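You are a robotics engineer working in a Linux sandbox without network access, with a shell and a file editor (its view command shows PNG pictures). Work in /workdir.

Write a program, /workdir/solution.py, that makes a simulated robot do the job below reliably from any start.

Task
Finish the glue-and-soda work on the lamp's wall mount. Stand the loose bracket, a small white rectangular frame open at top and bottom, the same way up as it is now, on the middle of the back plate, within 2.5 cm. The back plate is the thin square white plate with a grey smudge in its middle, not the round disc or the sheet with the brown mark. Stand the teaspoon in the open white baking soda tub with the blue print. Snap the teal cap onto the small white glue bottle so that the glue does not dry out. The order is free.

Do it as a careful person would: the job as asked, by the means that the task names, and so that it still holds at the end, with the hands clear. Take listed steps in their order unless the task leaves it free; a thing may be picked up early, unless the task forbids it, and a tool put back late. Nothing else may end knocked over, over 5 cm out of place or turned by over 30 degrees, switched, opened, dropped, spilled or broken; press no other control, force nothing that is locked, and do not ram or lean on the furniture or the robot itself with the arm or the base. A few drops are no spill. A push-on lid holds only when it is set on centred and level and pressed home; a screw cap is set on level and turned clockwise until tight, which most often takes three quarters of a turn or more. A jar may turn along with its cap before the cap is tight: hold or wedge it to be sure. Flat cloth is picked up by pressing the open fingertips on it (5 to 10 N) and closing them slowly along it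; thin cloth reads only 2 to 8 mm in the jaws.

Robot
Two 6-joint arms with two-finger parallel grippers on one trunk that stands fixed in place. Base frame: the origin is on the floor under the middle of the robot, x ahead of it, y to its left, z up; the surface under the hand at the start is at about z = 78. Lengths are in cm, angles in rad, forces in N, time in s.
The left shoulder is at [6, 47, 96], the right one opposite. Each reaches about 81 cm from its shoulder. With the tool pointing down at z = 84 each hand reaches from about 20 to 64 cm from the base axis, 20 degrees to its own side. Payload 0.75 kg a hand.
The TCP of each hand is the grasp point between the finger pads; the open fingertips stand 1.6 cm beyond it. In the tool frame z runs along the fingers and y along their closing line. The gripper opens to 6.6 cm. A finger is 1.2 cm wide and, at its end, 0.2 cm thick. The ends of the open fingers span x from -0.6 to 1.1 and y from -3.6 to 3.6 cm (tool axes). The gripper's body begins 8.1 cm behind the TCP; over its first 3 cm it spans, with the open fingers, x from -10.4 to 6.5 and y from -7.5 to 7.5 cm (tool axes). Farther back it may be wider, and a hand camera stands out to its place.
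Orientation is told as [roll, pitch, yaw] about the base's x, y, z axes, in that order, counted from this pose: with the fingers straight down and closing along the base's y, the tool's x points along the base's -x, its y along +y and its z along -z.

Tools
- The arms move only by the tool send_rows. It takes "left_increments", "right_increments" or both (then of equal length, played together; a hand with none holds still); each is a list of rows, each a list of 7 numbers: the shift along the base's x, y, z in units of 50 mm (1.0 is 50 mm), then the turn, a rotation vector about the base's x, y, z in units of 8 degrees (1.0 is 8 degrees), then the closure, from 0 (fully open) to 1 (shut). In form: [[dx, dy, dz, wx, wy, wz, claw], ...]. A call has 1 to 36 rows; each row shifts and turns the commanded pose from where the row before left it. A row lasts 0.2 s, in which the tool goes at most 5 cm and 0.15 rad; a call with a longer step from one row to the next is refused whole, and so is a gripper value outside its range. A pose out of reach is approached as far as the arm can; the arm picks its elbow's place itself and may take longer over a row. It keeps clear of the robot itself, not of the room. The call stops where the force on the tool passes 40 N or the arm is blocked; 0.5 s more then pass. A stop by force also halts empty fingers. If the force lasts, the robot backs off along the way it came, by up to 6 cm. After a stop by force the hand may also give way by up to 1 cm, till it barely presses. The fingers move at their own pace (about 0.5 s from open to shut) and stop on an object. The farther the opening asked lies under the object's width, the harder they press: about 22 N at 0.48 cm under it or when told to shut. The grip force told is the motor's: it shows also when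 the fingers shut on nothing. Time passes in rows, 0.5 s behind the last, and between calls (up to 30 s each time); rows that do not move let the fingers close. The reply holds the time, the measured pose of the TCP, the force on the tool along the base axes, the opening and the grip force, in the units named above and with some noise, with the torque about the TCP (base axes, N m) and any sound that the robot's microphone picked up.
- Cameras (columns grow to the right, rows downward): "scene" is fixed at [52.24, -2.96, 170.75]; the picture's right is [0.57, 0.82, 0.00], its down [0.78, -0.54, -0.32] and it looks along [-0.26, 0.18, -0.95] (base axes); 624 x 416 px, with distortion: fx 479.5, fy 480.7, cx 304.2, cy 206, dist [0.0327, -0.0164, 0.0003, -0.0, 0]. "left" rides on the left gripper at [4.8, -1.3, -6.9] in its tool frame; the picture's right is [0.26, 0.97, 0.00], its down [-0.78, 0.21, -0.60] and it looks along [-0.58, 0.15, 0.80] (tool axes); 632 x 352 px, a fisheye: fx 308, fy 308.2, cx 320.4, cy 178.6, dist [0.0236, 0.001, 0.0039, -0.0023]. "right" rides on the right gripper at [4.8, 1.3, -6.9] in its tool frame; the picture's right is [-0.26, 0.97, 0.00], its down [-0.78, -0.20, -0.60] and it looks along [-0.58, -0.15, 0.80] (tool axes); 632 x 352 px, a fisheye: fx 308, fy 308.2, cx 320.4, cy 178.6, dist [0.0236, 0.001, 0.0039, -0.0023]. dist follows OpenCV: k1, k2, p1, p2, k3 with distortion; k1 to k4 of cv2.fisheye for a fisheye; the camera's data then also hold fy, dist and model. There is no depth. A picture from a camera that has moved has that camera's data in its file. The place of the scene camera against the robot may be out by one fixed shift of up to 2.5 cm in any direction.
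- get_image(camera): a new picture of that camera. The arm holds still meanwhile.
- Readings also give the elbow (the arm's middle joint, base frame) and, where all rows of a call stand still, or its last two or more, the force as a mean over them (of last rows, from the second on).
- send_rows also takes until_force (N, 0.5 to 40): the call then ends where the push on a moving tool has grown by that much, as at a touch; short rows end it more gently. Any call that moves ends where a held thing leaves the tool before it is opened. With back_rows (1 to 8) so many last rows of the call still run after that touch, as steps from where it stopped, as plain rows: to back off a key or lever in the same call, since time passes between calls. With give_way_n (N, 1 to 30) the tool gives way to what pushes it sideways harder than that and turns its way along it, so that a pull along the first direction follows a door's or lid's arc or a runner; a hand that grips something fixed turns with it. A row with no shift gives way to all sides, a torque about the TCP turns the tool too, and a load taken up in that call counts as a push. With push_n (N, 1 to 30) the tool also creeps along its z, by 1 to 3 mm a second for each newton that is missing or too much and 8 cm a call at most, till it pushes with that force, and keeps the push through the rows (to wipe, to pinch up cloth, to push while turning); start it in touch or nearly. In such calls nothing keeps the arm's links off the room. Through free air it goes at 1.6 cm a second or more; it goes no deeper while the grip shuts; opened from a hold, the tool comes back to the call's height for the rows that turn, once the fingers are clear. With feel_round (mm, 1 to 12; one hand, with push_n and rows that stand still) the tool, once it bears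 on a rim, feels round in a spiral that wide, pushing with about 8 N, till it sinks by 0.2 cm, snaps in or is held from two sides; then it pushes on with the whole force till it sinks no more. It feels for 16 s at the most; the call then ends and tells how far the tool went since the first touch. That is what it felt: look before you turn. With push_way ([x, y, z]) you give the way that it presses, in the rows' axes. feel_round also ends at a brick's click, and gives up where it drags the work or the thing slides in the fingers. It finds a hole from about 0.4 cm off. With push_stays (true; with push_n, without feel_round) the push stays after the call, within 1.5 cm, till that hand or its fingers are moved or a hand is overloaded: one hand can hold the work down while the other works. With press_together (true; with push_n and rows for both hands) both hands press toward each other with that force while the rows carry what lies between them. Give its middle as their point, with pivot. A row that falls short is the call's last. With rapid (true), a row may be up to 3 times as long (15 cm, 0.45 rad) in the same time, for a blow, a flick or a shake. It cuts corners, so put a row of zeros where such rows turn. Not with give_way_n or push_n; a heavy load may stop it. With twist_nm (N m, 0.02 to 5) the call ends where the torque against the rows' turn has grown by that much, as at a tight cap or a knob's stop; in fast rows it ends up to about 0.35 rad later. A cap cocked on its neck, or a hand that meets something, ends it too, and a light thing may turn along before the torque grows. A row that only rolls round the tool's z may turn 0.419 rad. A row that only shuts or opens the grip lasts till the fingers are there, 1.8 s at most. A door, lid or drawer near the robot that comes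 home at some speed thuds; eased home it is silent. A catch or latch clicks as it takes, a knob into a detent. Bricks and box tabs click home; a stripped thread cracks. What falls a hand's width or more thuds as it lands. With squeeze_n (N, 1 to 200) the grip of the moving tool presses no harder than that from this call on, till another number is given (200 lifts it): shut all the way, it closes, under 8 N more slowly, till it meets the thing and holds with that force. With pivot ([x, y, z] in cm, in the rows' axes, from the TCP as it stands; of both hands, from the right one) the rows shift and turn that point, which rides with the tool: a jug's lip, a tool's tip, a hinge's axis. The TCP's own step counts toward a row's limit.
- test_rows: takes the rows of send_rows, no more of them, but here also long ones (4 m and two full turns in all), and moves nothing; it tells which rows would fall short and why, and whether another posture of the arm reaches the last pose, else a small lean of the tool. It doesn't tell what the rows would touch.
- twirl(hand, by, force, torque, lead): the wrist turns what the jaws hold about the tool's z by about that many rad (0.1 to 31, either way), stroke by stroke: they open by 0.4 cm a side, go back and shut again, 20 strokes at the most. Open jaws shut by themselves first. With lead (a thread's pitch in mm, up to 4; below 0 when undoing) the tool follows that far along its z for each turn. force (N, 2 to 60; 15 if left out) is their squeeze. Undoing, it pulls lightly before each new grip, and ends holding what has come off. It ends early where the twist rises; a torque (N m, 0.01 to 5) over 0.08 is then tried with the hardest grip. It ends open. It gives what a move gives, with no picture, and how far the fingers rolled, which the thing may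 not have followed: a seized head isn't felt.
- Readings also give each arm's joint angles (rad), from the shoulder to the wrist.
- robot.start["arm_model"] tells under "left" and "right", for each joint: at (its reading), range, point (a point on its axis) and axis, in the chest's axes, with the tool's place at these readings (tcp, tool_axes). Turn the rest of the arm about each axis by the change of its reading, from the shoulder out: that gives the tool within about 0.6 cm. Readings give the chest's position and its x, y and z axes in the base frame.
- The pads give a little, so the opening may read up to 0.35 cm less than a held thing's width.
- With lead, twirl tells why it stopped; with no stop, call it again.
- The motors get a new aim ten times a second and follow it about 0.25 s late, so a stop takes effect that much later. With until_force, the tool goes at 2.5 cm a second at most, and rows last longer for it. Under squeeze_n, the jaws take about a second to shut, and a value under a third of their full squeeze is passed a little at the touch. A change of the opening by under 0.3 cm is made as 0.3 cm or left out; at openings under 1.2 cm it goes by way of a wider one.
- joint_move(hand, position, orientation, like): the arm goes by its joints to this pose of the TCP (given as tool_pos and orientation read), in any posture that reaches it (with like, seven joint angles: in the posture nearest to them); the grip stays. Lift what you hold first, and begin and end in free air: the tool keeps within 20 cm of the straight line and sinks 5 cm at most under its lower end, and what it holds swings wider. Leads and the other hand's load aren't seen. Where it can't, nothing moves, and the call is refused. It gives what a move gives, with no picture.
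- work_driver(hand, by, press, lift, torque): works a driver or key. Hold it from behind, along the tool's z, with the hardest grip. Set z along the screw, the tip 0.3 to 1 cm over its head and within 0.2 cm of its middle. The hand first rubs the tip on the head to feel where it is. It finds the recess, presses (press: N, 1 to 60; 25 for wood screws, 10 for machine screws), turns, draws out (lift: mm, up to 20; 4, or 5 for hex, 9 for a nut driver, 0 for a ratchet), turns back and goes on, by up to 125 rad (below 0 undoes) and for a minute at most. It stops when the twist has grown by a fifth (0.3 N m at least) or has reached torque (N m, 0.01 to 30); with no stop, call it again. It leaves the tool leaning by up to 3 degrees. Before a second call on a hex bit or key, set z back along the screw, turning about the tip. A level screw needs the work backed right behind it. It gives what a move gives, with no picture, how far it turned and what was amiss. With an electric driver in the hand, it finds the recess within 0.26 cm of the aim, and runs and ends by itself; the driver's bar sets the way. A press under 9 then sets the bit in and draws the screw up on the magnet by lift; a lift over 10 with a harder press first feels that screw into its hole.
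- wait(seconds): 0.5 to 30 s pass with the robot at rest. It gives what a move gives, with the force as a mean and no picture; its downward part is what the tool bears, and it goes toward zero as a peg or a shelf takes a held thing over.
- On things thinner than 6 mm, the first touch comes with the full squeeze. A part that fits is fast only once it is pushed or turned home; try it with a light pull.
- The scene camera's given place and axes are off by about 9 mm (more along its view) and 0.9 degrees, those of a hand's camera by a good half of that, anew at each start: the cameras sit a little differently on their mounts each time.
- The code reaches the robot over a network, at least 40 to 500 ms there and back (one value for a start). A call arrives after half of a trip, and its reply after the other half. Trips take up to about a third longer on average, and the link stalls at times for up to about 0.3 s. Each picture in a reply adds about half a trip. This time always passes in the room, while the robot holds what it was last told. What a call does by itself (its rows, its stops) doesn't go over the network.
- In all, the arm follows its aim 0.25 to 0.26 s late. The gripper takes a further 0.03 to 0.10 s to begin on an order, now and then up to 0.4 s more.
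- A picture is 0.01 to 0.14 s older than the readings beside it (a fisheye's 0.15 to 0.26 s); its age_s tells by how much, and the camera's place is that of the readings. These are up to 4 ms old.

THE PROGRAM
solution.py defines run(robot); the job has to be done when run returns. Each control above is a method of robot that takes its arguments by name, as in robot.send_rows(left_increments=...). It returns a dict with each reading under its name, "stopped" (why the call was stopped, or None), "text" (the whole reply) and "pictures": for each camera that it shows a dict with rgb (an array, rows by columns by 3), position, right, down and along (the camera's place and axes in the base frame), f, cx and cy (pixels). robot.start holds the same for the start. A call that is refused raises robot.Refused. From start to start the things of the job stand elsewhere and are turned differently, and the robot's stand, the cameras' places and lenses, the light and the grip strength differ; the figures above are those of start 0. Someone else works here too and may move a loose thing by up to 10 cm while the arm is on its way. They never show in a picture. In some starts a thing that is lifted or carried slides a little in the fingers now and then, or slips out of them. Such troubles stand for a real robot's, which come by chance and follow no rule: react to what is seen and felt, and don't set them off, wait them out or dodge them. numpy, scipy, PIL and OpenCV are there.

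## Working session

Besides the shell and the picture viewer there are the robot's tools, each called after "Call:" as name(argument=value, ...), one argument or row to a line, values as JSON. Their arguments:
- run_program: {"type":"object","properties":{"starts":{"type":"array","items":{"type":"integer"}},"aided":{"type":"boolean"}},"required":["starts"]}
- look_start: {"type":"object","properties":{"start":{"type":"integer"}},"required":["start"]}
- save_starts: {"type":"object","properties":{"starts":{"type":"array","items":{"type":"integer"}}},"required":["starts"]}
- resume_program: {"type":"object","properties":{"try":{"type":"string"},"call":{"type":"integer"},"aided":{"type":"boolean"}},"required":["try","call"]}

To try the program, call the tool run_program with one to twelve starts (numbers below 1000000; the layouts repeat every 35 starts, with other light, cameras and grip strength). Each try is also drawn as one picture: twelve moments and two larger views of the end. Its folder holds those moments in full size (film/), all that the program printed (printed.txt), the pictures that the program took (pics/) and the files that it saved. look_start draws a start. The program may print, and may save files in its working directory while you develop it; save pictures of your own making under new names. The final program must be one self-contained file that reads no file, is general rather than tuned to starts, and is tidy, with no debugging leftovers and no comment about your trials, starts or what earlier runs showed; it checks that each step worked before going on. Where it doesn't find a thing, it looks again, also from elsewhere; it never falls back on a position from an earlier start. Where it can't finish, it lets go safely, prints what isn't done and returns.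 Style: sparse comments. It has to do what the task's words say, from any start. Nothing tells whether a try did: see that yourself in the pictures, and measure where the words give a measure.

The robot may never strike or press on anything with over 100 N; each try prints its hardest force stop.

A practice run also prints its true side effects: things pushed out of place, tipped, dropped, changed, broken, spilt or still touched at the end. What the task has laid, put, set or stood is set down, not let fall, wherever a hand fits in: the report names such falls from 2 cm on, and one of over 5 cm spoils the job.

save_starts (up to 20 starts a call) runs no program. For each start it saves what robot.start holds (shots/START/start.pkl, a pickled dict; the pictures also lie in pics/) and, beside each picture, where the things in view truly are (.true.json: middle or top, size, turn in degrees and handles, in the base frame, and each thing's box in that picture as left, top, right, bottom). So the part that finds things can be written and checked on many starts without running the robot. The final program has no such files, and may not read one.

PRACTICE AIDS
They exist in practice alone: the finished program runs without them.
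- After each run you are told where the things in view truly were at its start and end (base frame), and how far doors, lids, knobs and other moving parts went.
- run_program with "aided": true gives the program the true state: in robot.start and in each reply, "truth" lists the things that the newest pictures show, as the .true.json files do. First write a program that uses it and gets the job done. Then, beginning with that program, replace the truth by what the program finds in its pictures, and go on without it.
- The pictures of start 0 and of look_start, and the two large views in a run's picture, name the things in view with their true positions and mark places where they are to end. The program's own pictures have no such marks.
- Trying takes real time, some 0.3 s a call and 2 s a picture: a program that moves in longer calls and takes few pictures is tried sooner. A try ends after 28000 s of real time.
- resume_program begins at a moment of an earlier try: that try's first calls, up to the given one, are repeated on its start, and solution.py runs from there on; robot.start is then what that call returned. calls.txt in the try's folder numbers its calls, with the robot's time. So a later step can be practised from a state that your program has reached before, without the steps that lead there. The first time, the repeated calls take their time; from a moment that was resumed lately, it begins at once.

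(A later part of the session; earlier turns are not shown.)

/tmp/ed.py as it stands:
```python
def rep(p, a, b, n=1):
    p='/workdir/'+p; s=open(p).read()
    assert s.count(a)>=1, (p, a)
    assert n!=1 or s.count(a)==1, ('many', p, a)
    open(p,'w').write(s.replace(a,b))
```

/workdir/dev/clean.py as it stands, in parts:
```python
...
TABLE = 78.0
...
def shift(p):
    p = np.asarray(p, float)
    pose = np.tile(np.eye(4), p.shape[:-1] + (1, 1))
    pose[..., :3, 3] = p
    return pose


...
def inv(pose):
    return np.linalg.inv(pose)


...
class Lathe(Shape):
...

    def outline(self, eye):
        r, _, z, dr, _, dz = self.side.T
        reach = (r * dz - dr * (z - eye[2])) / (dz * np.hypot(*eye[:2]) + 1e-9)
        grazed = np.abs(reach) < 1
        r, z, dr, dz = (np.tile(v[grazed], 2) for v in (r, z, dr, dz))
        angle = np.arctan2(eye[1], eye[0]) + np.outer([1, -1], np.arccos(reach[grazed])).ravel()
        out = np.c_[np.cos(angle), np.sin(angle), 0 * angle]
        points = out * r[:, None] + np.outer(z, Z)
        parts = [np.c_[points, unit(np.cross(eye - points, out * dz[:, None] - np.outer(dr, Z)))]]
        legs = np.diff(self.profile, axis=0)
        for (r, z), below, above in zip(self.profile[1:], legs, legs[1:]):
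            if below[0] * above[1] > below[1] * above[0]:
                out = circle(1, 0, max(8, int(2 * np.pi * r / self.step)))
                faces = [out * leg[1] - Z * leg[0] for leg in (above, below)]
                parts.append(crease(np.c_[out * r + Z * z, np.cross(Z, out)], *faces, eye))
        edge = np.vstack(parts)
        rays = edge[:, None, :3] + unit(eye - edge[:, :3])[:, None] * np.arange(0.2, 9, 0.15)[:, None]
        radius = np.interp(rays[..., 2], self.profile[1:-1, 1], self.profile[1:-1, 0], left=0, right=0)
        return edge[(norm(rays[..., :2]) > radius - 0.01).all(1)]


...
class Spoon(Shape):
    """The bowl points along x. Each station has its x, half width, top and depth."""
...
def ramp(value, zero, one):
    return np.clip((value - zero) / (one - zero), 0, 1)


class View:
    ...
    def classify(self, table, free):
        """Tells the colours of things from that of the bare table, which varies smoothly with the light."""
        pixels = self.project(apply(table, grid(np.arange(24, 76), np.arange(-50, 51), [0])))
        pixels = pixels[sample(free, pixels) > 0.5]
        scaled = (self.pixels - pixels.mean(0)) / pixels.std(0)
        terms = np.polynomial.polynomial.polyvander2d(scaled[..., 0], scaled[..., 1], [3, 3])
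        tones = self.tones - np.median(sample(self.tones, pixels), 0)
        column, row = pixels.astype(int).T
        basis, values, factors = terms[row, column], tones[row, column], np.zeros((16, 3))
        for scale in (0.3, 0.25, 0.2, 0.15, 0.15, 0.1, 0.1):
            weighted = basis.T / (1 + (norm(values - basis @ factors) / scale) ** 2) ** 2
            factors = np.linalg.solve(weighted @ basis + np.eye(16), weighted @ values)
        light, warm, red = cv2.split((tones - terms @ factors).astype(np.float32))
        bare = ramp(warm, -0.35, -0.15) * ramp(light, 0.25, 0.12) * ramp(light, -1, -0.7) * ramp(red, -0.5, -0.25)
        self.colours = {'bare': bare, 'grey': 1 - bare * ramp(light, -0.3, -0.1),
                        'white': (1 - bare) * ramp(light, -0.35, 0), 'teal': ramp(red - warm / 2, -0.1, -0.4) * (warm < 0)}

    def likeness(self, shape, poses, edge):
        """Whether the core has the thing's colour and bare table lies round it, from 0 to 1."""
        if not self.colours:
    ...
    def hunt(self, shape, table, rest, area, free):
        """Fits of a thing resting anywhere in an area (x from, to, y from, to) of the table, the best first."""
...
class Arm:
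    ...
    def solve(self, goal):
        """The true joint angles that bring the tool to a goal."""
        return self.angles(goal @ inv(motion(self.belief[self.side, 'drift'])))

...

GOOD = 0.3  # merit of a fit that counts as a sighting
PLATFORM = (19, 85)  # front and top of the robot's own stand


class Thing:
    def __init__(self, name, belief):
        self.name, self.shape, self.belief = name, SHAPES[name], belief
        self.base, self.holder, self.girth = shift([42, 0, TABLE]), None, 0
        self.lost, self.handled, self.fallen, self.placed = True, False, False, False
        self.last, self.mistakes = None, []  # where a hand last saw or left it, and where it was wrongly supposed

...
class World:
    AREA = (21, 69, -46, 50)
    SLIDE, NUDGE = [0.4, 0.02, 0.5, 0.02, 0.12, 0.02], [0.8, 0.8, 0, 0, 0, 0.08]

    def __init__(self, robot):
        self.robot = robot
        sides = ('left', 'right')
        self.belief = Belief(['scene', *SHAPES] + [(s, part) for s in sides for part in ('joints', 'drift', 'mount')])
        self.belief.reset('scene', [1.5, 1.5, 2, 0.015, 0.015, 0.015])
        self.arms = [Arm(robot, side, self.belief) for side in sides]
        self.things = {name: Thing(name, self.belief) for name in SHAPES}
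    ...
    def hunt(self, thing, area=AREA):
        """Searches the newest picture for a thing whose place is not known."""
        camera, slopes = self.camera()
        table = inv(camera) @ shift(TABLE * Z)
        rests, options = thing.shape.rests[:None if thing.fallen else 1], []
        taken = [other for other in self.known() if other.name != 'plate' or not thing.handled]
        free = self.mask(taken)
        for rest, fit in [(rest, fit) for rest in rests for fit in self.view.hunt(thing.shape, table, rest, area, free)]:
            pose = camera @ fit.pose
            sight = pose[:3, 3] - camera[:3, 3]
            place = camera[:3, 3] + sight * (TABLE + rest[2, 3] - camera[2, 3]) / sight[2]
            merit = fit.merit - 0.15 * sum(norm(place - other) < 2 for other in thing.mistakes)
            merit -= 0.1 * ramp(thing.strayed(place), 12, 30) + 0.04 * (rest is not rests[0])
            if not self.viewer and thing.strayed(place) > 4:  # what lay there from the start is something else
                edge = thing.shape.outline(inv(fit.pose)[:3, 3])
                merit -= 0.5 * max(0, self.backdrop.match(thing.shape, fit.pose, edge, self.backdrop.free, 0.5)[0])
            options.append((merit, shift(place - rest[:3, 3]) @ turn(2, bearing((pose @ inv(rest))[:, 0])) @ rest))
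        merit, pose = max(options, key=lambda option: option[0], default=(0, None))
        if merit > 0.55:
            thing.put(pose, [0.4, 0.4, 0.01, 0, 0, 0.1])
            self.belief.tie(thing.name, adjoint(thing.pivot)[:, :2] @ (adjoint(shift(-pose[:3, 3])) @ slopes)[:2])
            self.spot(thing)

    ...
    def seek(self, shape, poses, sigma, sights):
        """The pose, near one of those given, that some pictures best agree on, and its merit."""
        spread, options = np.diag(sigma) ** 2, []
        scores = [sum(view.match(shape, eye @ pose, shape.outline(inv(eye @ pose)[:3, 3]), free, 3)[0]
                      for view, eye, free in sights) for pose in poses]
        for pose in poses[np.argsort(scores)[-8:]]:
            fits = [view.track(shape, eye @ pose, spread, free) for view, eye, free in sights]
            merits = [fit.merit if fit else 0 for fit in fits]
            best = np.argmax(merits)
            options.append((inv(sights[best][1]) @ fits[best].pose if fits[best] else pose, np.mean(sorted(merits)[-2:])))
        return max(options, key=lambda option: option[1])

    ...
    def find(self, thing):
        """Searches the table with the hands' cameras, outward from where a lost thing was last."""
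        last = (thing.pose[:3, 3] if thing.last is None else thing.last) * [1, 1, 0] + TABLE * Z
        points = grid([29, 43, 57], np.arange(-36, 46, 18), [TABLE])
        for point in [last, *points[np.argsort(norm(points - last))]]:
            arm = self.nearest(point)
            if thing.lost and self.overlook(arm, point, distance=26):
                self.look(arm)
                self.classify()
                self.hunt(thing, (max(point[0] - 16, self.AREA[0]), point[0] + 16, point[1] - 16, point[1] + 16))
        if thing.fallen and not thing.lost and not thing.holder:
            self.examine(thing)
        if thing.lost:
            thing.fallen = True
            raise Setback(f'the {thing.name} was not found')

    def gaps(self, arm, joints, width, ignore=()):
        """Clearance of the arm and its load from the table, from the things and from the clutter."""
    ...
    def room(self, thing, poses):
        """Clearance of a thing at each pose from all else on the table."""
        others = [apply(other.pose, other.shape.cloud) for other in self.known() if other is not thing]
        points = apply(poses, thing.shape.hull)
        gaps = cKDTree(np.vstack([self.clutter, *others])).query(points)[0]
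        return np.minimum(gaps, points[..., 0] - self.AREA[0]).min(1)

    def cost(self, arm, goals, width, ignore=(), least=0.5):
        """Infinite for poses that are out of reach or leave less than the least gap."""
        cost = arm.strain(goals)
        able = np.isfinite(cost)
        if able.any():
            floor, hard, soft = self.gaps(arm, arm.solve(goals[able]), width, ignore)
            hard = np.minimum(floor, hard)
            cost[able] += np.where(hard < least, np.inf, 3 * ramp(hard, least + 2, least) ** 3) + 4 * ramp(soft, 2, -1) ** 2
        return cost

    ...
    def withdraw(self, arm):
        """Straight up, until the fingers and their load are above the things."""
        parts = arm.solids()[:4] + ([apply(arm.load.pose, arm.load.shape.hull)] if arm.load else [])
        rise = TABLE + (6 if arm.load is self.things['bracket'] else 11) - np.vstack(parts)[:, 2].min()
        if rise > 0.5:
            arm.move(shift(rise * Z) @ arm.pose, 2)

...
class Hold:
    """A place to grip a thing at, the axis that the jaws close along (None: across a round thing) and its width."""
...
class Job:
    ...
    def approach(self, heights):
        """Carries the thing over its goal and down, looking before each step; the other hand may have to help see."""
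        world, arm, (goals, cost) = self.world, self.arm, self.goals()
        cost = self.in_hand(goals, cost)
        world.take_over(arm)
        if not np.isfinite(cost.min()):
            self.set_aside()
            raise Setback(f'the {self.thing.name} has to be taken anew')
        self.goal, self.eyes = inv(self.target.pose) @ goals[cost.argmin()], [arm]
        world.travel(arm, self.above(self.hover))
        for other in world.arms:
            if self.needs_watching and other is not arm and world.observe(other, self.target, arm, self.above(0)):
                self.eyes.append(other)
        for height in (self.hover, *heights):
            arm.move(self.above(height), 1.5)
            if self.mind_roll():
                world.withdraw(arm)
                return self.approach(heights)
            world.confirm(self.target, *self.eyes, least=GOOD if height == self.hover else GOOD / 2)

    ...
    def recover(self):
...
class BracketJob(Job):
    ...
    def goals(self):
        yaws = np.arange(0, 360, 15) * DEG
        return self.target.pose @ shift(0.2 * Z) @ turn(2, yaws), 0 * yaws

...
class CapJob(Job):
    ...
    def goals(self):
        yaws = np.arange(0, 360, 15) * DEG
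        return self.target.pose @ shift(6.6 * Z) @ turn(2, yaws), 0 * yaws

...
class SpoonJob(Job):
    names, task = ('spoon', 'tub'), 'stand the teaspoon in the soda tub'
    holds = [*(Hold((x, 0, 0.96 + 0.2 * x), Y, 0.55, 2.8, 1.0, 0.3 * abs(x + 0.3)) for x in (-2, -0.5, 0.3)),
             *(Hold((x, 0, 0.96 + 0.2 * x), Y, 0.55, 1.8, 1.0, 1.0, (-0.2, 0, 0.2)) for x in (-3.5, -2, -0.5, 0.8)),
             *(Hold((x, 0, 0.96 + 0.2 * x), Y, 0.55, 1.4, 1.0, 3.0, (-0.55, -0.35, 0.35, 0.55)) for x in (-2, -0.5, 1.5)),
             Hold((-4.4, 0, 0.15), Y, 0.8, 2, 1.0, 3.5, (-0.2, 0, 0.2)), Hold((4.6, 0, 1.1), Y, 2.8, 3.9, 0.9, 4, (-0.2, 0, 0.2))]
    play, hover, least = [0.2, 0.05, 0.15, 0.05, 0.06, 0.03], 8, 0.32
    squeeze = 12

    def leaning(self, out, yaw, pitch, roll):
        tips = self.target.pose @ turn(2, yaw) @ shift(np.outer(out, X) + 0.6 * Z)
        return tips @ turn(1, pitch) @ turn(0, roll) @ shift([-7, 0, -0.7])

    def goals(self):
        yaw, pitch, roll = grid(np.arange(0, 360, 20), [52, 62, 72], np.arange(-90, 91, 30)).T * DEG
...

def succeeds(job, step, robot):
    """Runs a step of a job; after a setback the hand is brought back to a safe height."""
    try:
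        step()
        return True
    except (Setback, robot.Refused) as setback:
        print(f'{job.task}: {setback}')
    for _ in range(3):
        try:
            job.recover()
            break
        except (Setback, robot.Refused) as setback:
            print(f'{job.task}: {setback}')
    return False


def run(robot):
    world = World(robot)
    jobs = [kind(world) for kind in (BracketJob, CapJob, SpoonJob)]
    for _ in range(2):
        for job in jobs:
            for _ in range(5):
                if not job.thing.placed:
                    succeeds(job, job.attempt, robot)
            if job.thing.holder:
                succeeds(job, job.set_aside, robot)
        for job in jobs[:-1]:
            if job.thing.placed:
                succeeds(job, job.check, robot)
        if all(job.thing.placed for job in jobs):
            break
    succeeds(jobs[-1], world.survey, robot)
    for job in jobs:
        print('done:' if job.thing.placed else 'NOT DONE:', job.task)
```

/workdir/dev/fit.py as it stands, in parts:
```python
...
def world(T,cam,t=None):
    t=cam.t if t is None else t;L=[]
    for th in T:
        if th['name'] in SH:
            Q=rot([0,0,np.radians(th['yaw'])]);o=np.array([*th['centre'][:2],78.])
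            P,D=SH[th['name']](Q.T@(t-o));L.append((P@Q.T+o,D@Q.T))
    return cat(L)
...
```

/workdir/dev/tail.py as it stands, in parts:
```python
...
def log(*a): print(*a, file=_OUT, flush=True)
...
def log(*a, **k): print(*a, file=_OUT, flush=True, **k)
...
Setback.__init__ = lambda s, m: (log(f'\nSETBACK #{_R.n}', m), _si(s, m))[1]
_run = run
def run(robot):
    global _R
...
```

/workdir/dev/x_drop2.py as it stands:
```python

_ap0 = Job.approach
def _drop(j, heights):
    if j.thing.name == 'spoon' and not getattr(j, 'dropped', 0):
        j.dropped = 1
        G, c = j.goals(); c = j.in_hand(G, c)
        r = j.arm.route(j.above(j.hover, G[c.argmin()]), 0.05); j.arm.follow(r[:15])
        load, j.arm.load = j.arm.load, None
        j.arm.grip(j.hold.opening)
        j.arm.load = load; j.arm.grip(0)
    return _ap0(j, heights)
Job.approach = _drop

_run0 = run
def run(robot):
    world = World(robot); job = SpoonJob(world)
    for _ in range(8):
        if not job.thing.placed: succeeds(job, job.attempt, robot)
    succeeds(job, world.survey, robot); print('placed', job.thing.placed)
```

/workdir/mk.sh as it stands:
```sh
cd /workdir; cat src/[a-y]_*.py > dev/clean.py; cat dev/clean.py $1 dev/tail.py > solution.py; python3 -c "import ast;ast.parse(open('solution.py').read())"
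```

```bash
cd /workdir && cp -r src src_bak_021 && cat /tmp/ed.py && cat > /tmp/e1.py <<'EOF'
import sys; sys.path.insert(0,'/tmp')
from ed import rep
rep('src/c_view.py', """        self.colours = {'bare': bare, 'grey': 1 - bare * ramp(light, -0.3, -0.1),
                        'white': (1 - bare) * ramp(light, -0.35, 0), 'teal': ramp(red - warm / 2, -0.1, -0.4) * (warm < 0)}
""", """        self.colours = {'bare': bare,
                        'grey': 1 - bare * ramp(light, -0.3, -0.1),
                        'white': (1 - bare) * ramp(light, -0.35, 0),
                        'teal': ramp(red - warm / 2, -0.1, -0.4) * (warm < 0)}
""")
rep('src/e_world.py', """        for rest, fit in [(rest, fit) for rest in rests for fit in self.view.hunt(thing.shape, table, rest, area, free)]:
""", """        fits = [(rest, fit) for rest in rests for fit in self.view.hunt(thing.shape, table, rest, area, free)]
        for rest, fit in fits:
""")
rep('src/e_world.py', """            options.append((inv(sights[best][1]) @ fits[best].pose if fits[best] else pose, np.mean(sorted(merits)[-2:])))
""", """            fitted = inv(sights[best][1]) @ fits[best].pose if fits[best] else pose
            options.append((fitted, np.mean(sorted(merits)[-2:])))
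""")
rep('src/e_world.py', """            cost[able] += np.where(hard < least, np.inf, 3 * ramp(hard, least + 2, least) ** 3) + 4 * ramp(soft, 2, -1) ** 2
""", """            tightness = 3 * ramp(hard, least + 2, least) ** 3 + 4 * ramp(soft, 2, -1) ** 2
            cost[able] += np.where(hard < least, np.inf, tightness)
""")
rep('src/e_world.py', """GOOD = 0.3  # merit of a fit that counts as a sighting
""", """GOOD = 0.3  # merit of a fit that counts as a sighting
AREA = (21, 69, -46, 50)  # the part of the table that is searched: x from, to, y from, to
""")
rep('src/e_world.py', """    AREA = (21, 69, -46, 50)
    SLIDE""", """    SLIDE""")
rep('src/e_world.py', "max(point[0] - 16, self.AREA[0])", "max(point[0] - 16, AREA[0])")
rep('src/e_world.py', "points[..., 0] - self.AREA[0]", "points[..., 0] - AREA[0]")
rep('src/e_world.py', """        self.base, self.holder, self.girth = shift([42, 0, TABLE]), None, 0
""", """        self.base, self.holder, self.girth = shift([np.mean(AREA[:2]), np.mean(AREA[2:]), TABLE]), None, 0
""")
rep('src/f_jobs.py', """    holds = [*(Hold((x, 0, 0.96 + 0.2 * x), Y, 0.55, 2.8, 1.0, 0.3 * abs(x + 0.3)) for x in (-2, -0.5, 0.3)),
             *(Hold((x, 0, 0.96 + 0.2 * x), Y, 0.55, 1.8, 1.0, 1.0, (-0.2, 0, 0.2)) for x in (-3.5, -2, -0.5, 0.8)),
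             *(Hold((x, 0, 0.96 + 0.2 * x), Y, 0.55, 1.4, 1.0, 3.0, (-0.55, -0.35, 0.35, 0.55)) for x in (-2, -0.5, 1.5)),
             Hold((-4.4, 0, 0.15), Y, 0.8, 2, 1.0, 3.5, (-0.2, 0, 0.2)), Hold((4.6, 0, 1.1), Y, 2.8, 3.9, 0.9, 4, (-0.2, 0, 0.2))]
""", """    holds = [*(Hold(Spoon.handle(x), Y, 0.55, 2.8, 1.0, 0.3 * abs(x + 0.3)) for x in (-2, -0.5, 0.3)),
             *(Hold(Spoon.handle(x), Y, 0.55, 1.8, 1.0, 1.0, (-0.2, 0, 0.2)) for x in (-3.5, -2, -0.5, 0.8)),
             *(Hold(Spoon.handle(x), Y, 0.55, 1.4, 1.0, 3.0, (-0.55, -0.35, 0.35, 0.55)) for x in (-2, -0.5, 1.5)),
             Hold(Spoon.handle(-4.4), Y, 0.8, 2, 1.0, 3.5, (-0.2, 0, 0.2)),
             Hold((4.6, 0, 1.1), Y, 2.8, 3.9, 0.9, 4, (-0.2, 0, 0.2))]
""")
rep('src/b_shapes.py', """    def outline(self, eye):
        across = (self.sections""", """    @staticmethod
    def handle(x):
        return x, 0, max(0.15, 0.96 + 0.2 * x)

    def outline(self, eye):
        across = (self.sections""")
rep('src/f_jobs.py', """        self.goal, self.eyes = inv(self.target.pose) @ goals[cost.argmin()], [arm]
""", """        self.goal, self.eyes = inv(self.target.pose) @ goals[cost.argmin()], [arm]
        if world.gaps(arm, arm.solve(arm.pose)[None], arm.width)[1] < 1:
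            world.withdraw(arm)
""")
rep('src/f_jobs.py', """def succeeds(job, step, robot):
    \"\"\"Runs a step of a job; after a setback the hand is brought back to a safe height.\"\"\"
    try:
        step()
        return True
    except (Setback, robot.Refused) as setback:
        print(f'{job.task}: {setback}')
    for _ in range(3):
        try:
            job.recover()
            break
        except (Setback, robot.Refused) as setback:
            print(f'{job.task}: {setback}')
    return False
""", """def perform(job, step):
    \"\"\"Runs a step of a job; if it fails, the hand is brought back to a safe height.\"\"\"
    for action in (step, *[job.recover] * 3):
        try:
            return action()
        except Exception as trouble:
            print(f'{job.task}: {trouble}')
""")
rep('src/f_jobs.py', """                if not job.thing.placed:
                    succeeds(job, job.attempt, robot)
            if job.thing.holder:
                succeeds(job, job.set_aside, robot)
        for job in jobs[:-1]:
            if job.thing.placed:
                succeeds(job, job.check, robot)
        if all(job.thing.placed for job in jobs):
            break
    succeeds(jobs[-1], world.survey, robot)
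""", """                if not job.thing.placed:
                    perform(job, job.attempt)
            for _ in range(3):
                if job.thing.holder:
                    perform(job, job.set_aside)
        for job in jobs[:-1]:
            if job.thing.placed:
                perform(job, job.check)
        if all(job.thing.placed for job in jobs):
            break
    perform(jobs[-1], world.survey)
""")
EOF
python3 /tmp/e1.py && grep -n 'AREA' src/*.py dev/*.py | grep -v clean.py | cut -c1-140; grep -n 'succeeds' dev/*.py | grep -v clean.py
```

```text
def rep(p, a, b, n=1):
    p='/workdir/'+p; s=open(p).read()
    assert s.count(a)>=1, (p, a)
    assert n!=1 or s.count(a)==1, ('many', p, a)
    open(p,'w').write(s.replace(a,b))
src/e_world.py:5:AREA = (21, 69, -46, 50)  # the part of the table that is searched: x from, to, y from, to
src/e_world.py:12:        self.base, self.holder, self.girth = shift([np.mean(AREA[:2]), np.mean(AREA[2:]), TABLE]), None, 0
src/e_world.py:132:    def hunt(self, thing, area=AREA):
src/e_world.py:212:                self.hunt(thing, (max(point[0] - 16, AREA[0]), point[0] + 16, point[1] - 16, point[1] + 16))
src/e_world.py:241:        return np.minimum(gaps, points[..., 0] - AREA[0]).min(1)
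dev/lib.py:24:    if scale!=1:M=cv2.resize(M,None,fx=scale,fy=scale,interpolation=cv2.INTER_AREA if scale<1 else cv2.INTER_CUBIC)
dev/mont.py:8:    if scale!=1:M=cv2.resize(M,None,fx=scale,fy=scale,interpolation=cv2.INTER_AREA if scale<1 else cv2.INTER_CUBIC)
dev/x_drop2.py:18:        if not job.thing.placed: succeeds(job, job.attempt, robot)
dev/x_drop2.py:19:    succeeds(job, world.survey, robot); print('placed', job.thing.placed)
```

```bash
cd /workdir && python3 - <<'EOF'
import sys; sys.path.insert(0,'/tmp')
from ed import rep
rep('dev/tail.py', "_run = run\n", """_perf = perform
def perform(job, step):
    def traced():
        try: return step()
        except Setback: raise
        except Exception: log(_tb.format_exc()); raise
    return _perf(job, traced)
_run = run
""")
rep('dev/x_drop2.py', "succeeds(job, job.attempt, robot)", "perform(job, job.attempt)")
rep('dev/x_drop2.py', "succeeds(job, world.survey, robot)", "perform(job, world.survey)")
EOF
sh mk.sh && python3 -c "import solution" ; rm -f out.txt; awk 'length>120{print FILENAME": "FNR": "length}' src/*.py; python3 -m pyflakes dev/clean.py 2>&1 | head -5
```

```text
python3.13: No module named pyflakes
```

Call:
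run_program(
  starts=[176,179,181,184,186,189,193,194,195,196,197,198],
  aided=true,
)

```text
start 176: the program ran to its end; ended at 347 s after 163 calls; force stops 0; side effects: none; picture: runs/022_start176/film.png
truly, at the start (base frame, cm): bracket box middle [27.4, 14.0, 80.0], turned -90.0 degrees; back plate middle [42.0, 17.4, 78.1], turned 111.0 degrees; teaspoon middle [51.9, -24.3, 78.7], turned -50.0 degrees; soda tub middle [47.2, -6.6, 81.5], turned -21.0 degrees; instant glue bottle middle [34.2, -24.5, 82.3], turned -85.0 degrees; glue cap middle [33.0, 0.0, 79.4], turned -90.0 degrees; pipe lamp body middle [60.8, 16.0, 83.6], turned -114.0 degrees; small powder cup middle [62.3, 2.8, 79.6], turned -90.0 degrees
truly, at the end (base frame, cm): bracket box middle [41.9, 17.3, 80.2], turned -54.0 degrees; back plate middle [42.0, 17.4, 78.1], turned 111.0 degrees; teaspoon middle [47.7, -3.8, 83.8], turned -99.0 degrees; soda tub middle [47.2, -6.6, 81.5], turned -21.0 degrees; instant glue bottle middle [34.2, -24.5, 82.3], turned -85.0 degrees; glue cap middle [34.2, -24.5, 86.0], turned -140.0 degrees; marked pipe middle [57.0, 43.0, 84.8], turned -90.0 degrees; top disc middle [55.0, 60.0, 78.1], turned -90.0 degrees; pipe cradle middle [57.0, 43.0, 79.8], turned -90.0 degrees; paper sheet middle [60.5, -50.0, 78.0], its own corners [[49.7, -35.3, 78.0], [50.2, -65.0, 78.0], [71.2, -64.7, 78.0], [70.7, -35.0, 78.0]], 100% lying open; pencil middle [58.6, -68.5, 78.4], turned 4.0 degrees; drawing compass middle [58.1, -73.5, 78.6], turned 0.0 degrees; flattened pipe sheet middle [56.5, 75.5, 79.9], turned -93.0 degrees
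truly, parts that move: kitchen scale tare button slides from 0 (shut) to 2 (open) mm: -0 at the start, -0 to -0 on the way, -0 at the end
done: stand the bracket on the back plate
done: snap the cap onto the glue bottle
done: stand the teaspoon in the soda tub

start 179: the program ran to its end; ended at 414 s after 227 calls; force stops 0; side effects: none; picture: runs/022_start179/film.png
truly, at the start (base frame, cm): bracket box middle [31.3, 10.2, 80.0], turned -90.0 degrees; back plate middle [43.8, 23.7, 78.1], turned -26.0 degrees; teaspoon middle [45.7, -20.8, 78.7], turned -50.0 degrees; soda tub middle [44.9, 9.6, 81.5], turned 95.0 degrees; instant glue bottle middle [34.2, 1.1, 82.3], turned 20.0 degrees; glue cap middle [33.0, 5.0, 79.4], turned -90.0 degrees; pipe lamp body middle [60.8, 21.0, 83.6], turned -114.0 degrees; small powder cup middle [62.3, 7.8, 79.6], turned -90.0 degrees; marked pipe middle [57.0, 48.0, 84.8], turned -90.0 degrees; pipe cradle middle [57.0, 48.0, 79.8], turned -90.0 degrees
truly, at the end (base frame, cm): bracket box middle [43.8, 23.7, 80.2], turned -100.0 degrees; back plate middle [43.8, 23.7, 78.1], turned -26.0 degrees; teaspoon middle [45.2, 12.3, 83.7], turned -103.0 degrees; soda tub middle [44.9, 9.6, 81.5], turned 95.0 degrees; instant glue bottle middle [34.3, 1.0, 82.3], turned 20.0 degrees; marked pipe middle [57.0, 48.0, 84.8], turned -90.0 degrees; pipe cradle middle [57.0, 48.0, 79.8], turned -90.0 degrees; top disc middle [55.0, 65.0, 78.1], turned -90.0 degrees; pencil middle [58.6, -63.5, 78.4], turned 4.0 degrees; drawing compass middle [58.1, -68.5, 78.6], turned 0.0 degrees; paper sheet middle [60.5, -45.0, 78.0], its own corners [[49.7, -30.3, 78.0], [50.2, -60.0, 78.0], [71.2, -59.7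, 78.0], [70.7, -30.0, 78.0]], 100% lying open
truly, parts that move: compass leg turns from 0 (shut) to 75 (open) degrees: 12 at the start, 12 to 12 on the way, 12 at the end; kitchen scale tare button slides from 0 (shut) to 2 (open) mm: -0 at the start, -0 to -0 on the way, -0 at the end
stand the bracket on the back plate: the bracket is not where it was expected
stand the teaspoon in the soda tub: the spoon slipped out of the fingers
stand the teaspoon in the soda tub: the spoon slipped out of the fingers
done: stand the bracket on the back plate
done: snap the cap onto the glue bottle
done: stand the teaspoon in the soda tub

start 181: the program ran to its end; ended at 278 s after 174 calls; force stops 0; side effects: none; picture: runs/022_start181/film.png
truly, at the start (base frame, cm): bracket box middle [26.6, 20.6, 80.0], turned -90.0 degrees; back plate middle [45.5, 21.8, 78.1], turned 125.0 degrees; teaspoon middle [44.2, -25.8, 78.7], turned -70.0 degrees; soda tub middle [41.2, 7.1, 81.5], turned 19.0 degrees; instant glue bottle middle [41.6, -2.5, 82.3], turned 128.0 degrees; glue cap middle [33.0, 10.0, 79.4], turned -90.0 degrees; pipe lamp body middle [60.8, 26.0, 83.6], turned -114.0 degrees; small powder cup middle [62.3, 12.8, 79.6], turned -90.0 degrees; marked pipe middle [57.0, 53.0, 84.8], turned -90.0 degrees
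truly, at the end (base frame, cm): bracket box middle [45.6, 21.9, 80.2], turned -160.0 degrees; back plate middle [45.5, 21.8, 78.1], turned 125.0 degrees; teaspoon middle [43.6, 8.9, 83.9], turned -140.0 degrees; soda tub middle [41.3, 7.1, 81.5], turned 19.0 degrees; instant glue bottle middle [41.5, -2.5, 82.3], turned 128.0 degrees; marked pipe middle [57.0, 53.0, 84.8], turned -90.0 degrees; pipe cradle middle [57.0, 53.0, 79.8], turned -90.0 degrees; drawing compass middle [58.1, -63.5, 78.6], turned 0.0 degrees; pencil middle [58.6, -58.5, 78.4], turned 4.0 degrees; compass leg middle [59.6, -65.9, 78.6], turned to 12.0 degrees (shut 0.0, open 75.0); paper sheet middle [60.5, -40.0, 78.0], its own corners [[49.7, -25.3, 78.0], [50.2, -55.0, 78.0], [71.2, -54.7, 78.0], [70.7, -25.0, 78.0]], 100% lying open
truly, parts that move: compass leg turns from 0 (shut) to 75 (open) degrees: 12 at the start, 12 to 12 on the way, 12 at the end; kitchen scale tare button slides from 0 (shut) to 2 (open) mm: -0 at the start, -0 to -0 on the way, -0 at the end
done: stand the bracket on the back plate
done: snap the cap onto the glue bottle
done: stand the teaspoon in the soda tub

start 184: the program ran to its end; ended at 259 s after 164 calls; force stops 0; side effects: none; picture: runs/022_start184/film.png
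truly, at the start (base frame, cm): bracket box middle [32.8, 13.5, 80.0], turned -90.0 degrees; back plate middle [45.3, 28.7, 78.1], turned 120.0 degrees; teaspoon middle [36.0, -26.1, 78.7], turned 143.0 degrees; soda tub middle [53.9, -12.4, 81.5], turned 144.0 degrees; instant glue bottle middle [26.1, 4.9, 82.3], turned 11.0 degrees; glue cap middle [33.0, 5.0, 79.4], turned -90.0 degrees; pipe lamp body middle [60.8, 21.0, 83.6], turned -114.0 degrees; small powder cup middle [62.3, 7.8, 79.6], turned -90.0 degrees
truly, at the end (base frame, cm): bracket box middle [45.3, 28.6, 80.2], turned -44.0 degrees; back plate middle [45.3, 28.7, 78.1], turned 120.0 degrees; teaspoon middle [56.7, -12.5, 83.8], turned -177.0 degrees; soda tub middle [53.9, -12.4, 81.5], turned 144.0 degrees; instant glue bottle middle [26.0, 4.9, 82.3], turned 11.0 degrees; marked pipe middle [57.0, 48.0, 84.8], turned -90.0 degrees; pipe cradle middle [57.0, 48.0, 79.8], turned -90.0 degrees; pencil middle [58.7, -63.5, 78.4], turned 4.0 degrees; drawing compass middle [58.2, -68.5, 78.6], turned 0.0 degrees; paper sheet middle [60.5, -45.0, 78.0], its own corners [[49.7, -30.3, 78.0], [50.3, -60.0, 78.0], [71.3, -59.7, 78.0], [70.7, -30.0, 78.0]], 100% lying open; compass leg middle [59.6, -70.9, 78.6], turned to 12.0 degrees (shut 0.0, open 75.0)
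truly, parts that move: compass leg turns from 0 (shut) to 75 (open) degrees: 12 at the start, 12 to 12 on the way, 12 at the end; test lamp switch turns from -12 (shut) to 12 (open) degrees: -12 at the start, -12 to -12 on the way, -12 at the end; kitchen scale tare button slides from 0 (shut) to 2 (open) mm: -0 at the start, -0 to -0 on the way, -0 at the end
done: stand the bracket on the back plate
done: snap the cap onto the glue bottle
done: stand the teaspoon in the soda tub

start 186: the program ran to its end; ended at 296 s after 180 calls; force stops 0; side effects: none; picture: runs/022_start186/film.png
truly, at the start (base frame, cm): bracket box middle [39.2, 4.6, 80.0], turned -90.0 degrees; back plate middle [44.6, 32.1, 78.1], turned -163.0 degrees; teaspoon middle [38.0, -27.4, 78.7], turned -162.0 degrees; soda tub middle [48.3, -3.9, 81.5], turned 170.0 degrees; instant glue bottle middle [38.3, -5.6, 82.3], turned 75.0 degrees; glue cap middle [33.0, 5.0, 79.4], turned -90.0 degrees; pipe lamp body middle [60.8, 21.0, 83.6], turned -114.0 degrees; small powder cup middle [62.3, 7.8, 79.6], turned -90.0 degrees
truly, at the end (base frame, cm): bracket box middle [44.7, 32.0, 80.2], turned -148.0 degrees; back plate middle [44.6, 32.1, 78.1], turned -163.0 degrees; teaspoon middle [48.7, -1.3, 83.7], turned -97.0 degrees; soda tub middle [48.3, -3.8, 81.5], turned 170.0 degrees; instant glue bottle middle [38.3, -5.6, 82.3], turned 74.0 degrees; marked pipe middle [57.0, 48.0, 84.8], turned -90.0 degrees; pipe cradle middle [57.0, 48.0, 79.8], turned -90.0 degrees; top disc middle [55.0, 65.0, 78.1], turned -90.0 degrees; pencil middle [58.7, -63.5, 78.4], turned 4.0 degrees; drawing compass middle [58.2, -68.5, 78.6], turned 0.0 degrees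; paper sheet middle [60.5, -45.0, 78.0], its own corners [[49.7, -30.3, 78.0], [50.3, -60.0, 78.0], [71.3, -59.7, 78.0], [70.7, -30.0, 78.0]], 100% lying open; compass leg middle [59.6, -70.9, 78.6], turned to 12.0 degrees (shut 0.0, open 75.0)
truly, parts that move: compass leg turns from 0 (shut) to 75 (open) degrees: 12 at the start, 12 to 12 on the way, 12 at the end; kitchen scale tare button slides from 0 (shut) to 2 (open) mm: -0 at the start, -0 to -0 on the way, -0 at the end
done: stand the bracket on the back plate
done: snap the cap onto the glue bottle
done: stand the teaspoon in the soda tub

start 189: the program ran to its end; ended at 266 s after 167 calls; force stops 0; side effects: none; picture: runs/022_start189/film.png
truly, at the start (base frame, cm): bracket box middle [31.5, 30.6, 80.0], turned -90.0 degrees; back plate middle [43.1, 38.5, 78.1], turned -25.0 degrees; teaspoon middle [49.0, -17.5, 78.7], turned -65.0 degrees; soda tub middle [60.4, 3.6, 81.5], turned 98.0 degrees; instant glue bottle middle [35.6, 0.6, 82.3], turned -128.0 degrees; glue cap middle [33.0, 10.0, 79.4], turned -90.0 degrees; pipe lamp body middle [60.8, 26.0, 83.6], turned -114.0 degrees; marked pipe middle [57.0, 53.0, 84.8], turned -90.0 degrees; small powder cup middle [62.3, 12.8, 79.6], turned -90.0 degrees; pipe cradle middle [57.0, 53.0, 79.8], turned -90.0 degrees
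truly, at the end (base frame, cm): bracket box middle [43.0, 38.5, 80.2], turned -84.0 degrees; back plate middle [43.1, 38.5, 78.1], turned -25.0 degrees; teaspoon middle [58.4, 5.6, 83.8], turned -42.0 degrees; soda tub middle [60.4, 3.6, 81.5], turned 98.0 degrees; instant glue bottle middle [35.5, 0.5, 82.3], turned -127.0 degrees; drawing compass middle [58.1, -63.5, 78.6], turned 0.0 degrees; pencil middle [58.6, -58.5, 78.4], turned 4.0 degrees; compass leg middle [59.6, -65.9, 78.6], turned to 12.0 degrees (shut 0.0, open 75.0); paper sheet middle [60.5, -40.0, 78.0], its own corners [[49.7, -25.3, 78.0], [50.2, -55.0, 78.0], [71.2, -54.7, 78.0], [70.7, -25.0, 78.0]], 100% lying open
truly, parts that move: compass leg turns from 0 (shut) to 75 (open) degrees: 12 at the start, 12 to 12 on the way, 12 at the end; kitchen scale tare button slides from 0 (shut) to 2 (open) mm: -0 at the start, -0 to -0 on the way, -0 at the end; test lamp switch turns from -12 (shut) to 12 (open) degrees: -12 at the start, -12 to -12 on the way, -12 at the end
done: stand the bracket on the back plate
done: snap the cap onto the glue bottle
done: stand the teaspoon in the soda tub

start 193: the program ran to its end; ended at 297 s after 167 calls; force stops 0; side effects: none; picture: runs/022_start193/film.png
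truly, at the start (base frame, cm): bracket box middle [27.9, 12.8, 80.0], turned -90.0 degrees; back plate middle [45.8, 24.0, 78.1], turned 8.0 degrees; teaspoon middle [38.4, -33.8, 78.7], turned -134.0 degrees; soda tub middle [57.3, -9.8, 81.5], turned 88.0 degrees; instant glue bottle middle [26.8, -16.0, 82.3], turned 13.0 degrees; glue cap middle [33.0, 5.0, 79.4], turned -90.0 degrees; pipe lamp body middle [60.8, 21.0, 83.6], turned -114.0 degrees; small powder cup middle [62.3, 7.8, 79.6], turned -90.0 degrees
truly, at the end (base frame, cm): bracket box middle [45.6, 24.4, 80.2], turned -6.0 degrees; back plate middle [45.8, 24.0, 78.1], turned 8.0 degrees; teaspoon middle [59.9, -8.8, 83.8], turned -161.0 degrees; soda tub middle [57.3, -9.8, 81.5], turned 88.0 degrees; instant glue bottle middle [26.7, -15.9, 82.3], turned 12.0 degrees; marked pipe middle [57.0, 48.0, 84.8], turned -90.0 degrees; pipe cradle middle [57.0, 48.0, 79.8], turned -90.0 degrees; top disc middle [55.0, 65.0, 78.1], turned -90.0 degrees; pencil middle [58.7, -63.5, 78.4], turned 4.0 degrees; drawing compass middle [58.2, -68.5, 78.6], turned 0.0 degrees; glue cap middle [26.7, -15.9, 86.0], turned -124.0 degrees; paper sheet middle [60.5, -45.0, 78.0], its own corners [[49.7, -30.3, 78.0], [50.3, -60.0, 78.0], [71.3, -59.7, 78.0], [70.7, -30.0, 78.0]], 100% lying open; compass leg middle [59.6, -70.9, 78.6], turned to 12.0 degrees (shut 0.0, open 75.0)
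truly, parts that move: compass leg turns from 0 (shut) to 75 (open) degrees: 12 at the start, 12 to 12 on the way, 12 at the end; test lamp switch turns from -12 (shut) to 12 (open) degrees: -12 at the start, -12 to -12 on the way, -12 at the end; kitchen scale tare button slides from 0 (shut) to 2 (open) mm: -0 at the start, -0 to -0 on the way, -0 at the end
done: stand the bracket on the back plate
done: snap the cap onto the glue bottle
done: stand the teaspoon in the soda tub

start 194: the program ran to its end; ended at 264 s after 167 calls; force stops 0; side effects: none; picture: runs/022_start194/film.png
truly, at the start (base frame, cm): bracket box middle [46.3, 8.2, 80.0], turned -90.0 degrees; back plate middle [45.5, 25.6, 78.1], turned 90.0 degrees; teaspoon middle [34.5, -19.4, 78.7], turned 37.0 degrees; soda tub middle [48.8, -7.7, 81.5], turned -112.0 degrees; instant glue bottle middle [39.0, -2.4, 82.3], turned -70.0 degrees; glue cap middle [33.0, 0.0, 79.4], turned -90.0 degrees; pipe lamp body middle [60.8, 16.0, 83.6], turned -114.0 degrees; small powder cup middle [62.3, 2.8, 79.6], turned -90.0 degrees; marked pipe middle [57.0, 43.0, 84.8], turned -90.0 degrees
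truly, at the end (base frame, cm): bracket box middle [45.4, 25.3, 80.2], turned -120.0 degrees; back plate middle [45.5, 25.6, 78.1], turned 90.0 degrees; teaspoon middle [48.2, -4.9, 83.8], turned -79.0 degrees; soda tub middle [48.8, -7.7, 81.5], turned -112.0 degrees; instant glue bottle middle [39.1, -2.6, 82.3], turned -69.0 degrees; marked pipe middle [57.0, 43.0, 84.8], turned -90.0 degrees; top disc middle [55.0, 60.0, 78.1], turned -90.0 degrees; paper sheet middle [60.5, -50.0, 78.0], its own corners [[49.7, -35.3, 78.0], [50.3, -65.0, 78.0], [71.3, -64.7, 78.0], [70.7, -35.0, 78.0]], 100% lying open; pencil middle [58.7, -68.5, 78.4], turned 4.0 degrees; drawing compass middle [58.2, -73.5, 78.6], turned 0.0 degrees; scrap board middle [56.5, 75.5, 78.9], turned -88.0 degrees
truly, parts that move: test lamp switch turns from -12 (shut) to 12 (open) degrees: -12 at the start, -12 to -12 on the way, -12 at the end; kitchen scale tare button slides from 0 (shut) to 2 (open) mm: -0 at the start, -0 to -0 on the way, -0 at the end
done: stand the bracket on the back plate
done: snap the cap onto the glue bottle
done: stand the teaspoon in the soda tub

start 195: the program ran to its end; ended at 323 s after 168 calls; force stops 0; side effects: none; picture: runs/022_start195/film.png
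truly, at the start (base frame, cm): bracket box middle [43.8, 18.7, 80.0], turned -90.0 degrees; back plate middle [38.4, 28.8, 78.1], turned -149.0 degrees; teaspoon middle [39.8, -16.6, 78.7], turned 1.0 degrees; soda tub middle [57.4, -9.0, 81.5], turned 142.0 degrees; instant glue bottle middle [26.1, 0.9, 82.3], turned -50.0 degrees; glue cap middle [33.0, 5.0, 79.4], turned -90.0 degrees; pipe lamp body middle [60.8, 21.0, 83.6], turned -114.0 degrees
truly, at the end (base frame, cm): bracket box middle [38.3, 28.8, 80.2], turned -133.0 degrees; back plate middle [38.4, 28.8, 78.1], turned -149.0 degrees; teaspoon middle [58.8, -6.6, 83.7], turned -119.0 degrees; soda tub middle [57.4, -8.9, 81.5], turned 142.0 degrees; instant glue bottle middle [26.1, 0.8, 82.3], turned -50.0 degrees; pencil middle [58.7, -63.5, 78.4], turned 4.0 degrees; drawing compass middle [58.2, -68.5, 78.6], turned 0.0 degrees; paper sheet middle [60.5, -45.0, 78.0], its own corners [[49.7, -30.3, 78.0], [50.3, -60.0, 78.0], [71.3, -59.7, 78.0], [70.7, -30.0, 78.0]], 100% lying open; compass leg middle [59.6, -70.9, 78.6], turned to 12.0 degrees (shut 0.0, open 75.0)
truly, parts that move: compass leg turns from 0 (shut) to 75 (open) degrees: 12 at the start, 12 to 12 on the way, 12 at the end; kitchen scale tare button slides from 0 (shut) to 2 (open) mm: -0 at the start, -0 to -0 on the way, -0 at the end
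done: stand the bracket on the back plate
done: snap the cap onto the glue bottle
done: stand the teaspoon in the soda tub

start 196: the program ran to its end; ended at 376 s after 181 calls; force stops 0; side effects: none; picture: runs/022_start196/film.png
truly, at the start (base frame, cm): bracket box middle [34.4, 22.1, 80.0], turned -90.0 degrees; back plate middle [49.9, 21.6, 78.1], turned -111.0 degrees; teaspoon middle [42.4, -21.9, 78.7], turned -84.0 degrees; soda tub middle [51.9, 9.2, 81.5], turned 34.0 degrees; instant glue bottle middle [51.9, -9.5, 82.3], turned 156.0 degrees; glue cap middle [38.0, 0.0, 79.4], turned -90.0 degrees; pipe lamp body middle [65.8, 16.0, 83.6], turned -114.0 degrees; small powder cup middle [67.3, 2.8, 79.6], turned -90.0 degrees
truly, at the end (base frame, cm): bracket box middle [49.9, 21.6, 80.2], turned -51.0 degrees; back plate middle [49.9, 21.6, 78.1], turned -111.0 degrees; teaspoon middle [53.4, 11.8, 83.9], turned -121.0 degrees; soda tub middle [51.9, 9.3, 81.5], turned 34.0 degrees; instant glue bottle middle [52.0, -9.5, 82.3], turned 156.0 degrees; marked pipe middle [62.0, 43.0, 84.8], turned -90.0 degrees; top disc middle [60.0, 60.0, 78.1], turned -90.0 degrees; pipe cradle middle [62.0, 43.0, 79.8], turned -90.0 degrees; paper sheet middle [65.5, -50.0, 78.0], its own corners [[54.7, -35.3, 78.0], [55.2, -65.0, 78.0], [76.2, -64.7, 78.0], [75.7, -35.0, 78.0]], 100% lying open
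stand the bracket on the back plate: the bracket is not where it was expected
done: stand the bracket on the back plate
done: snap the cap onto the glue bottle
done: stand the teaspoon in the soda tub

start 197: the program ran to its end; ended at 351 s after 170 calls; force stops 0; side effects: none; picture: runs/022_start197/film.png
truly, at the start (base frame, cm): bracket box middle [29.5, 11.0, 80.0], turned -90.0 degrees; back plate middle [41.9, 29.2, 78.1], turned -135.0 degrees; teaspoon middle [36.6, -26.7, 78.7], turned -32.0 degrees; soda tub middle [57.4, -4.8, 81.5], turned -101.0 degrees; instant glue bottle middle [27.5, -18.6, 82.3], turned 78.0 degrees; glue cap middle [33.0, 5.0, 79.4], turned -90.0 degrees; pipe lamp body middle [60.8, 21.0, 83.6], turned -114.0 degrees; small powder cup middle [62.3, 7.8, 79.6], turned -90.0 degrees; paper sheet middle [60.5, -45.0, 78.0], its own corners [[49.7, -30.3, 78.0], [50.2, -60.0, 78.0], [71.2, -59.7, 78.0], [70.7, -30.0, 78.0]], 100% lying open
truly, at the end (base frame, cm): bracket box middle [41.9, 29.2, 80.2], turned -119.0 degrees; back plate middle [41.9, 29.2, 78.1], turned -135.0 degrees; teaspoon middle [58.7, -2.4, 83.7], turned -120.0 degrees; soda tub middle [57.4, -4.8, 81.5], turned -101.0 degrees; instant glue bottle middle [27.6, -18.5, 82.3], turned 78.0 degrees; marked pipe middle [57.0, 48.0, 84.8], turned -90.0 degrees; glue cap middle [27.6, -18.5, 86.0], turned -95.0 degrees; pipe cradle middle [57.0, 48.0, 79.8], turned -90.0 degrees; top disc middle [55.0, 65.0, 78.1], turned -90.0 degrees; pencil middle [58.6, -63.5, 78.4], turned 4.0 degrees; drawing compass middle [58.1, -68.5, 78.6], turned 0.0 degrees; paper sheet middle [60.5, -45.0, 78.0], its own corners [[49.7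, -30.3, 78.0], [50.2, -60.0, 78.0], [71.2, -59.7, 78.0], [70.7, -30.0, 78.0]], 100% lying open; compass leg middle [59.6, -70.9, 78.6], turned to 12.0 degrees (shut 0.0, open 75.0)
truly, parts that move: compass leg turns from 0 (shut) to 75 (open) degrees: 12 at the start, 12 to 12 on the way, 12 at the end; kitchen scale tare button slides from 0 (shut) to 2 (open) mm: -0 at the start, -0 to -0 on the way, -0 at the end
snap the cap onto the glue bottle: the bottle is not where it was expected
done: stand the bracket on the back plate
done: snap the cap onto the glue bottle
done: stand the teaspoon in the soda tub

start 198: the program ran to its end; ended at 259 s after 162 calls; force stops 0; side effects: none; picture: runs/022_start198/film.png
truly, at the start (base frame, cm): bracket box middle [33.0, 26.7, 80.0], turned -90.0 degrees; back plate middle [45.4, 31.1, 78.1], turned 38.0 degrees; teaspoon middle [34.2, -29.6, 78.7], turned -71.0 degrees; soda tub middle [53.4, -8.0, 81.5], turned -149.0 degrees; instant glue bottle middle [28.7, 9.1, 82.3], turned 91.0 degrees; glue cap middle [33.0, 5.0, 79.4], turned -90.0 degrees; pipe lamp body middle [60.8, 21.0, 83.6], turned -114.0 degrees; small powder cup middle [62.3, 7.8, 79.6], turned -90.0 degrees
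truly, at the end (base frame, cm): bracket box middle [45.5, 31.1, 80.2], turned -126.0 degrees; back plate middle [45.4, 31.1, 78.1], turned 38.0 degrees; teaspoon middle [53.9, -5.2, 83.8], turned -99.0 degrees; soda tub middle [53.4, -8.0, 81.5], turned -149.0 degrees; instant glue bottle middle [28.7, 9.1, 82.3], turned 91.0 degrees; marked pipe middle [57.0, 48.0, 84.8], turned -90.0 degrees; pipe cradle middle [57.0, 48.0, 79.8], turned -90.0 degrees; top disc middle [55.0, 65.0, 78.1], turned -90.0 degrees; pencil middle [58.6, -63.5, 78.4], turned 4.0 degrees; drawing compass middle [58.1, -68.5, 78.6], turned 0.0 degrees; paper sheet middle [60.5, -45.0, 78.0], its own corners [[49.7, -30.3, 78.0], [50.2, -60.0, 78.0], [71.2, -59.7, 78.0], [70.7, -30.0, 78.0]], 100% lying open
truly, parts that move: compass leg turns from 0 (shut) to 75 (open) degrees: 12 at the start, 12 to 12 on the way, 12 at the end; test lamp switch turns from -12 (shut) to 12 (open) degrees: -12 at the start, -12 to -12 on the way, -12 at the end; kitchen scale tare button slides from 0 (shut) to 2 (open) mm: -0 at the start, -0 to -0 on the way, -0 at the end
done: stand the bracket on the back plate
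done: snap the cap onto the glue bottle
done: stand the teaspoon in the soda tub
```

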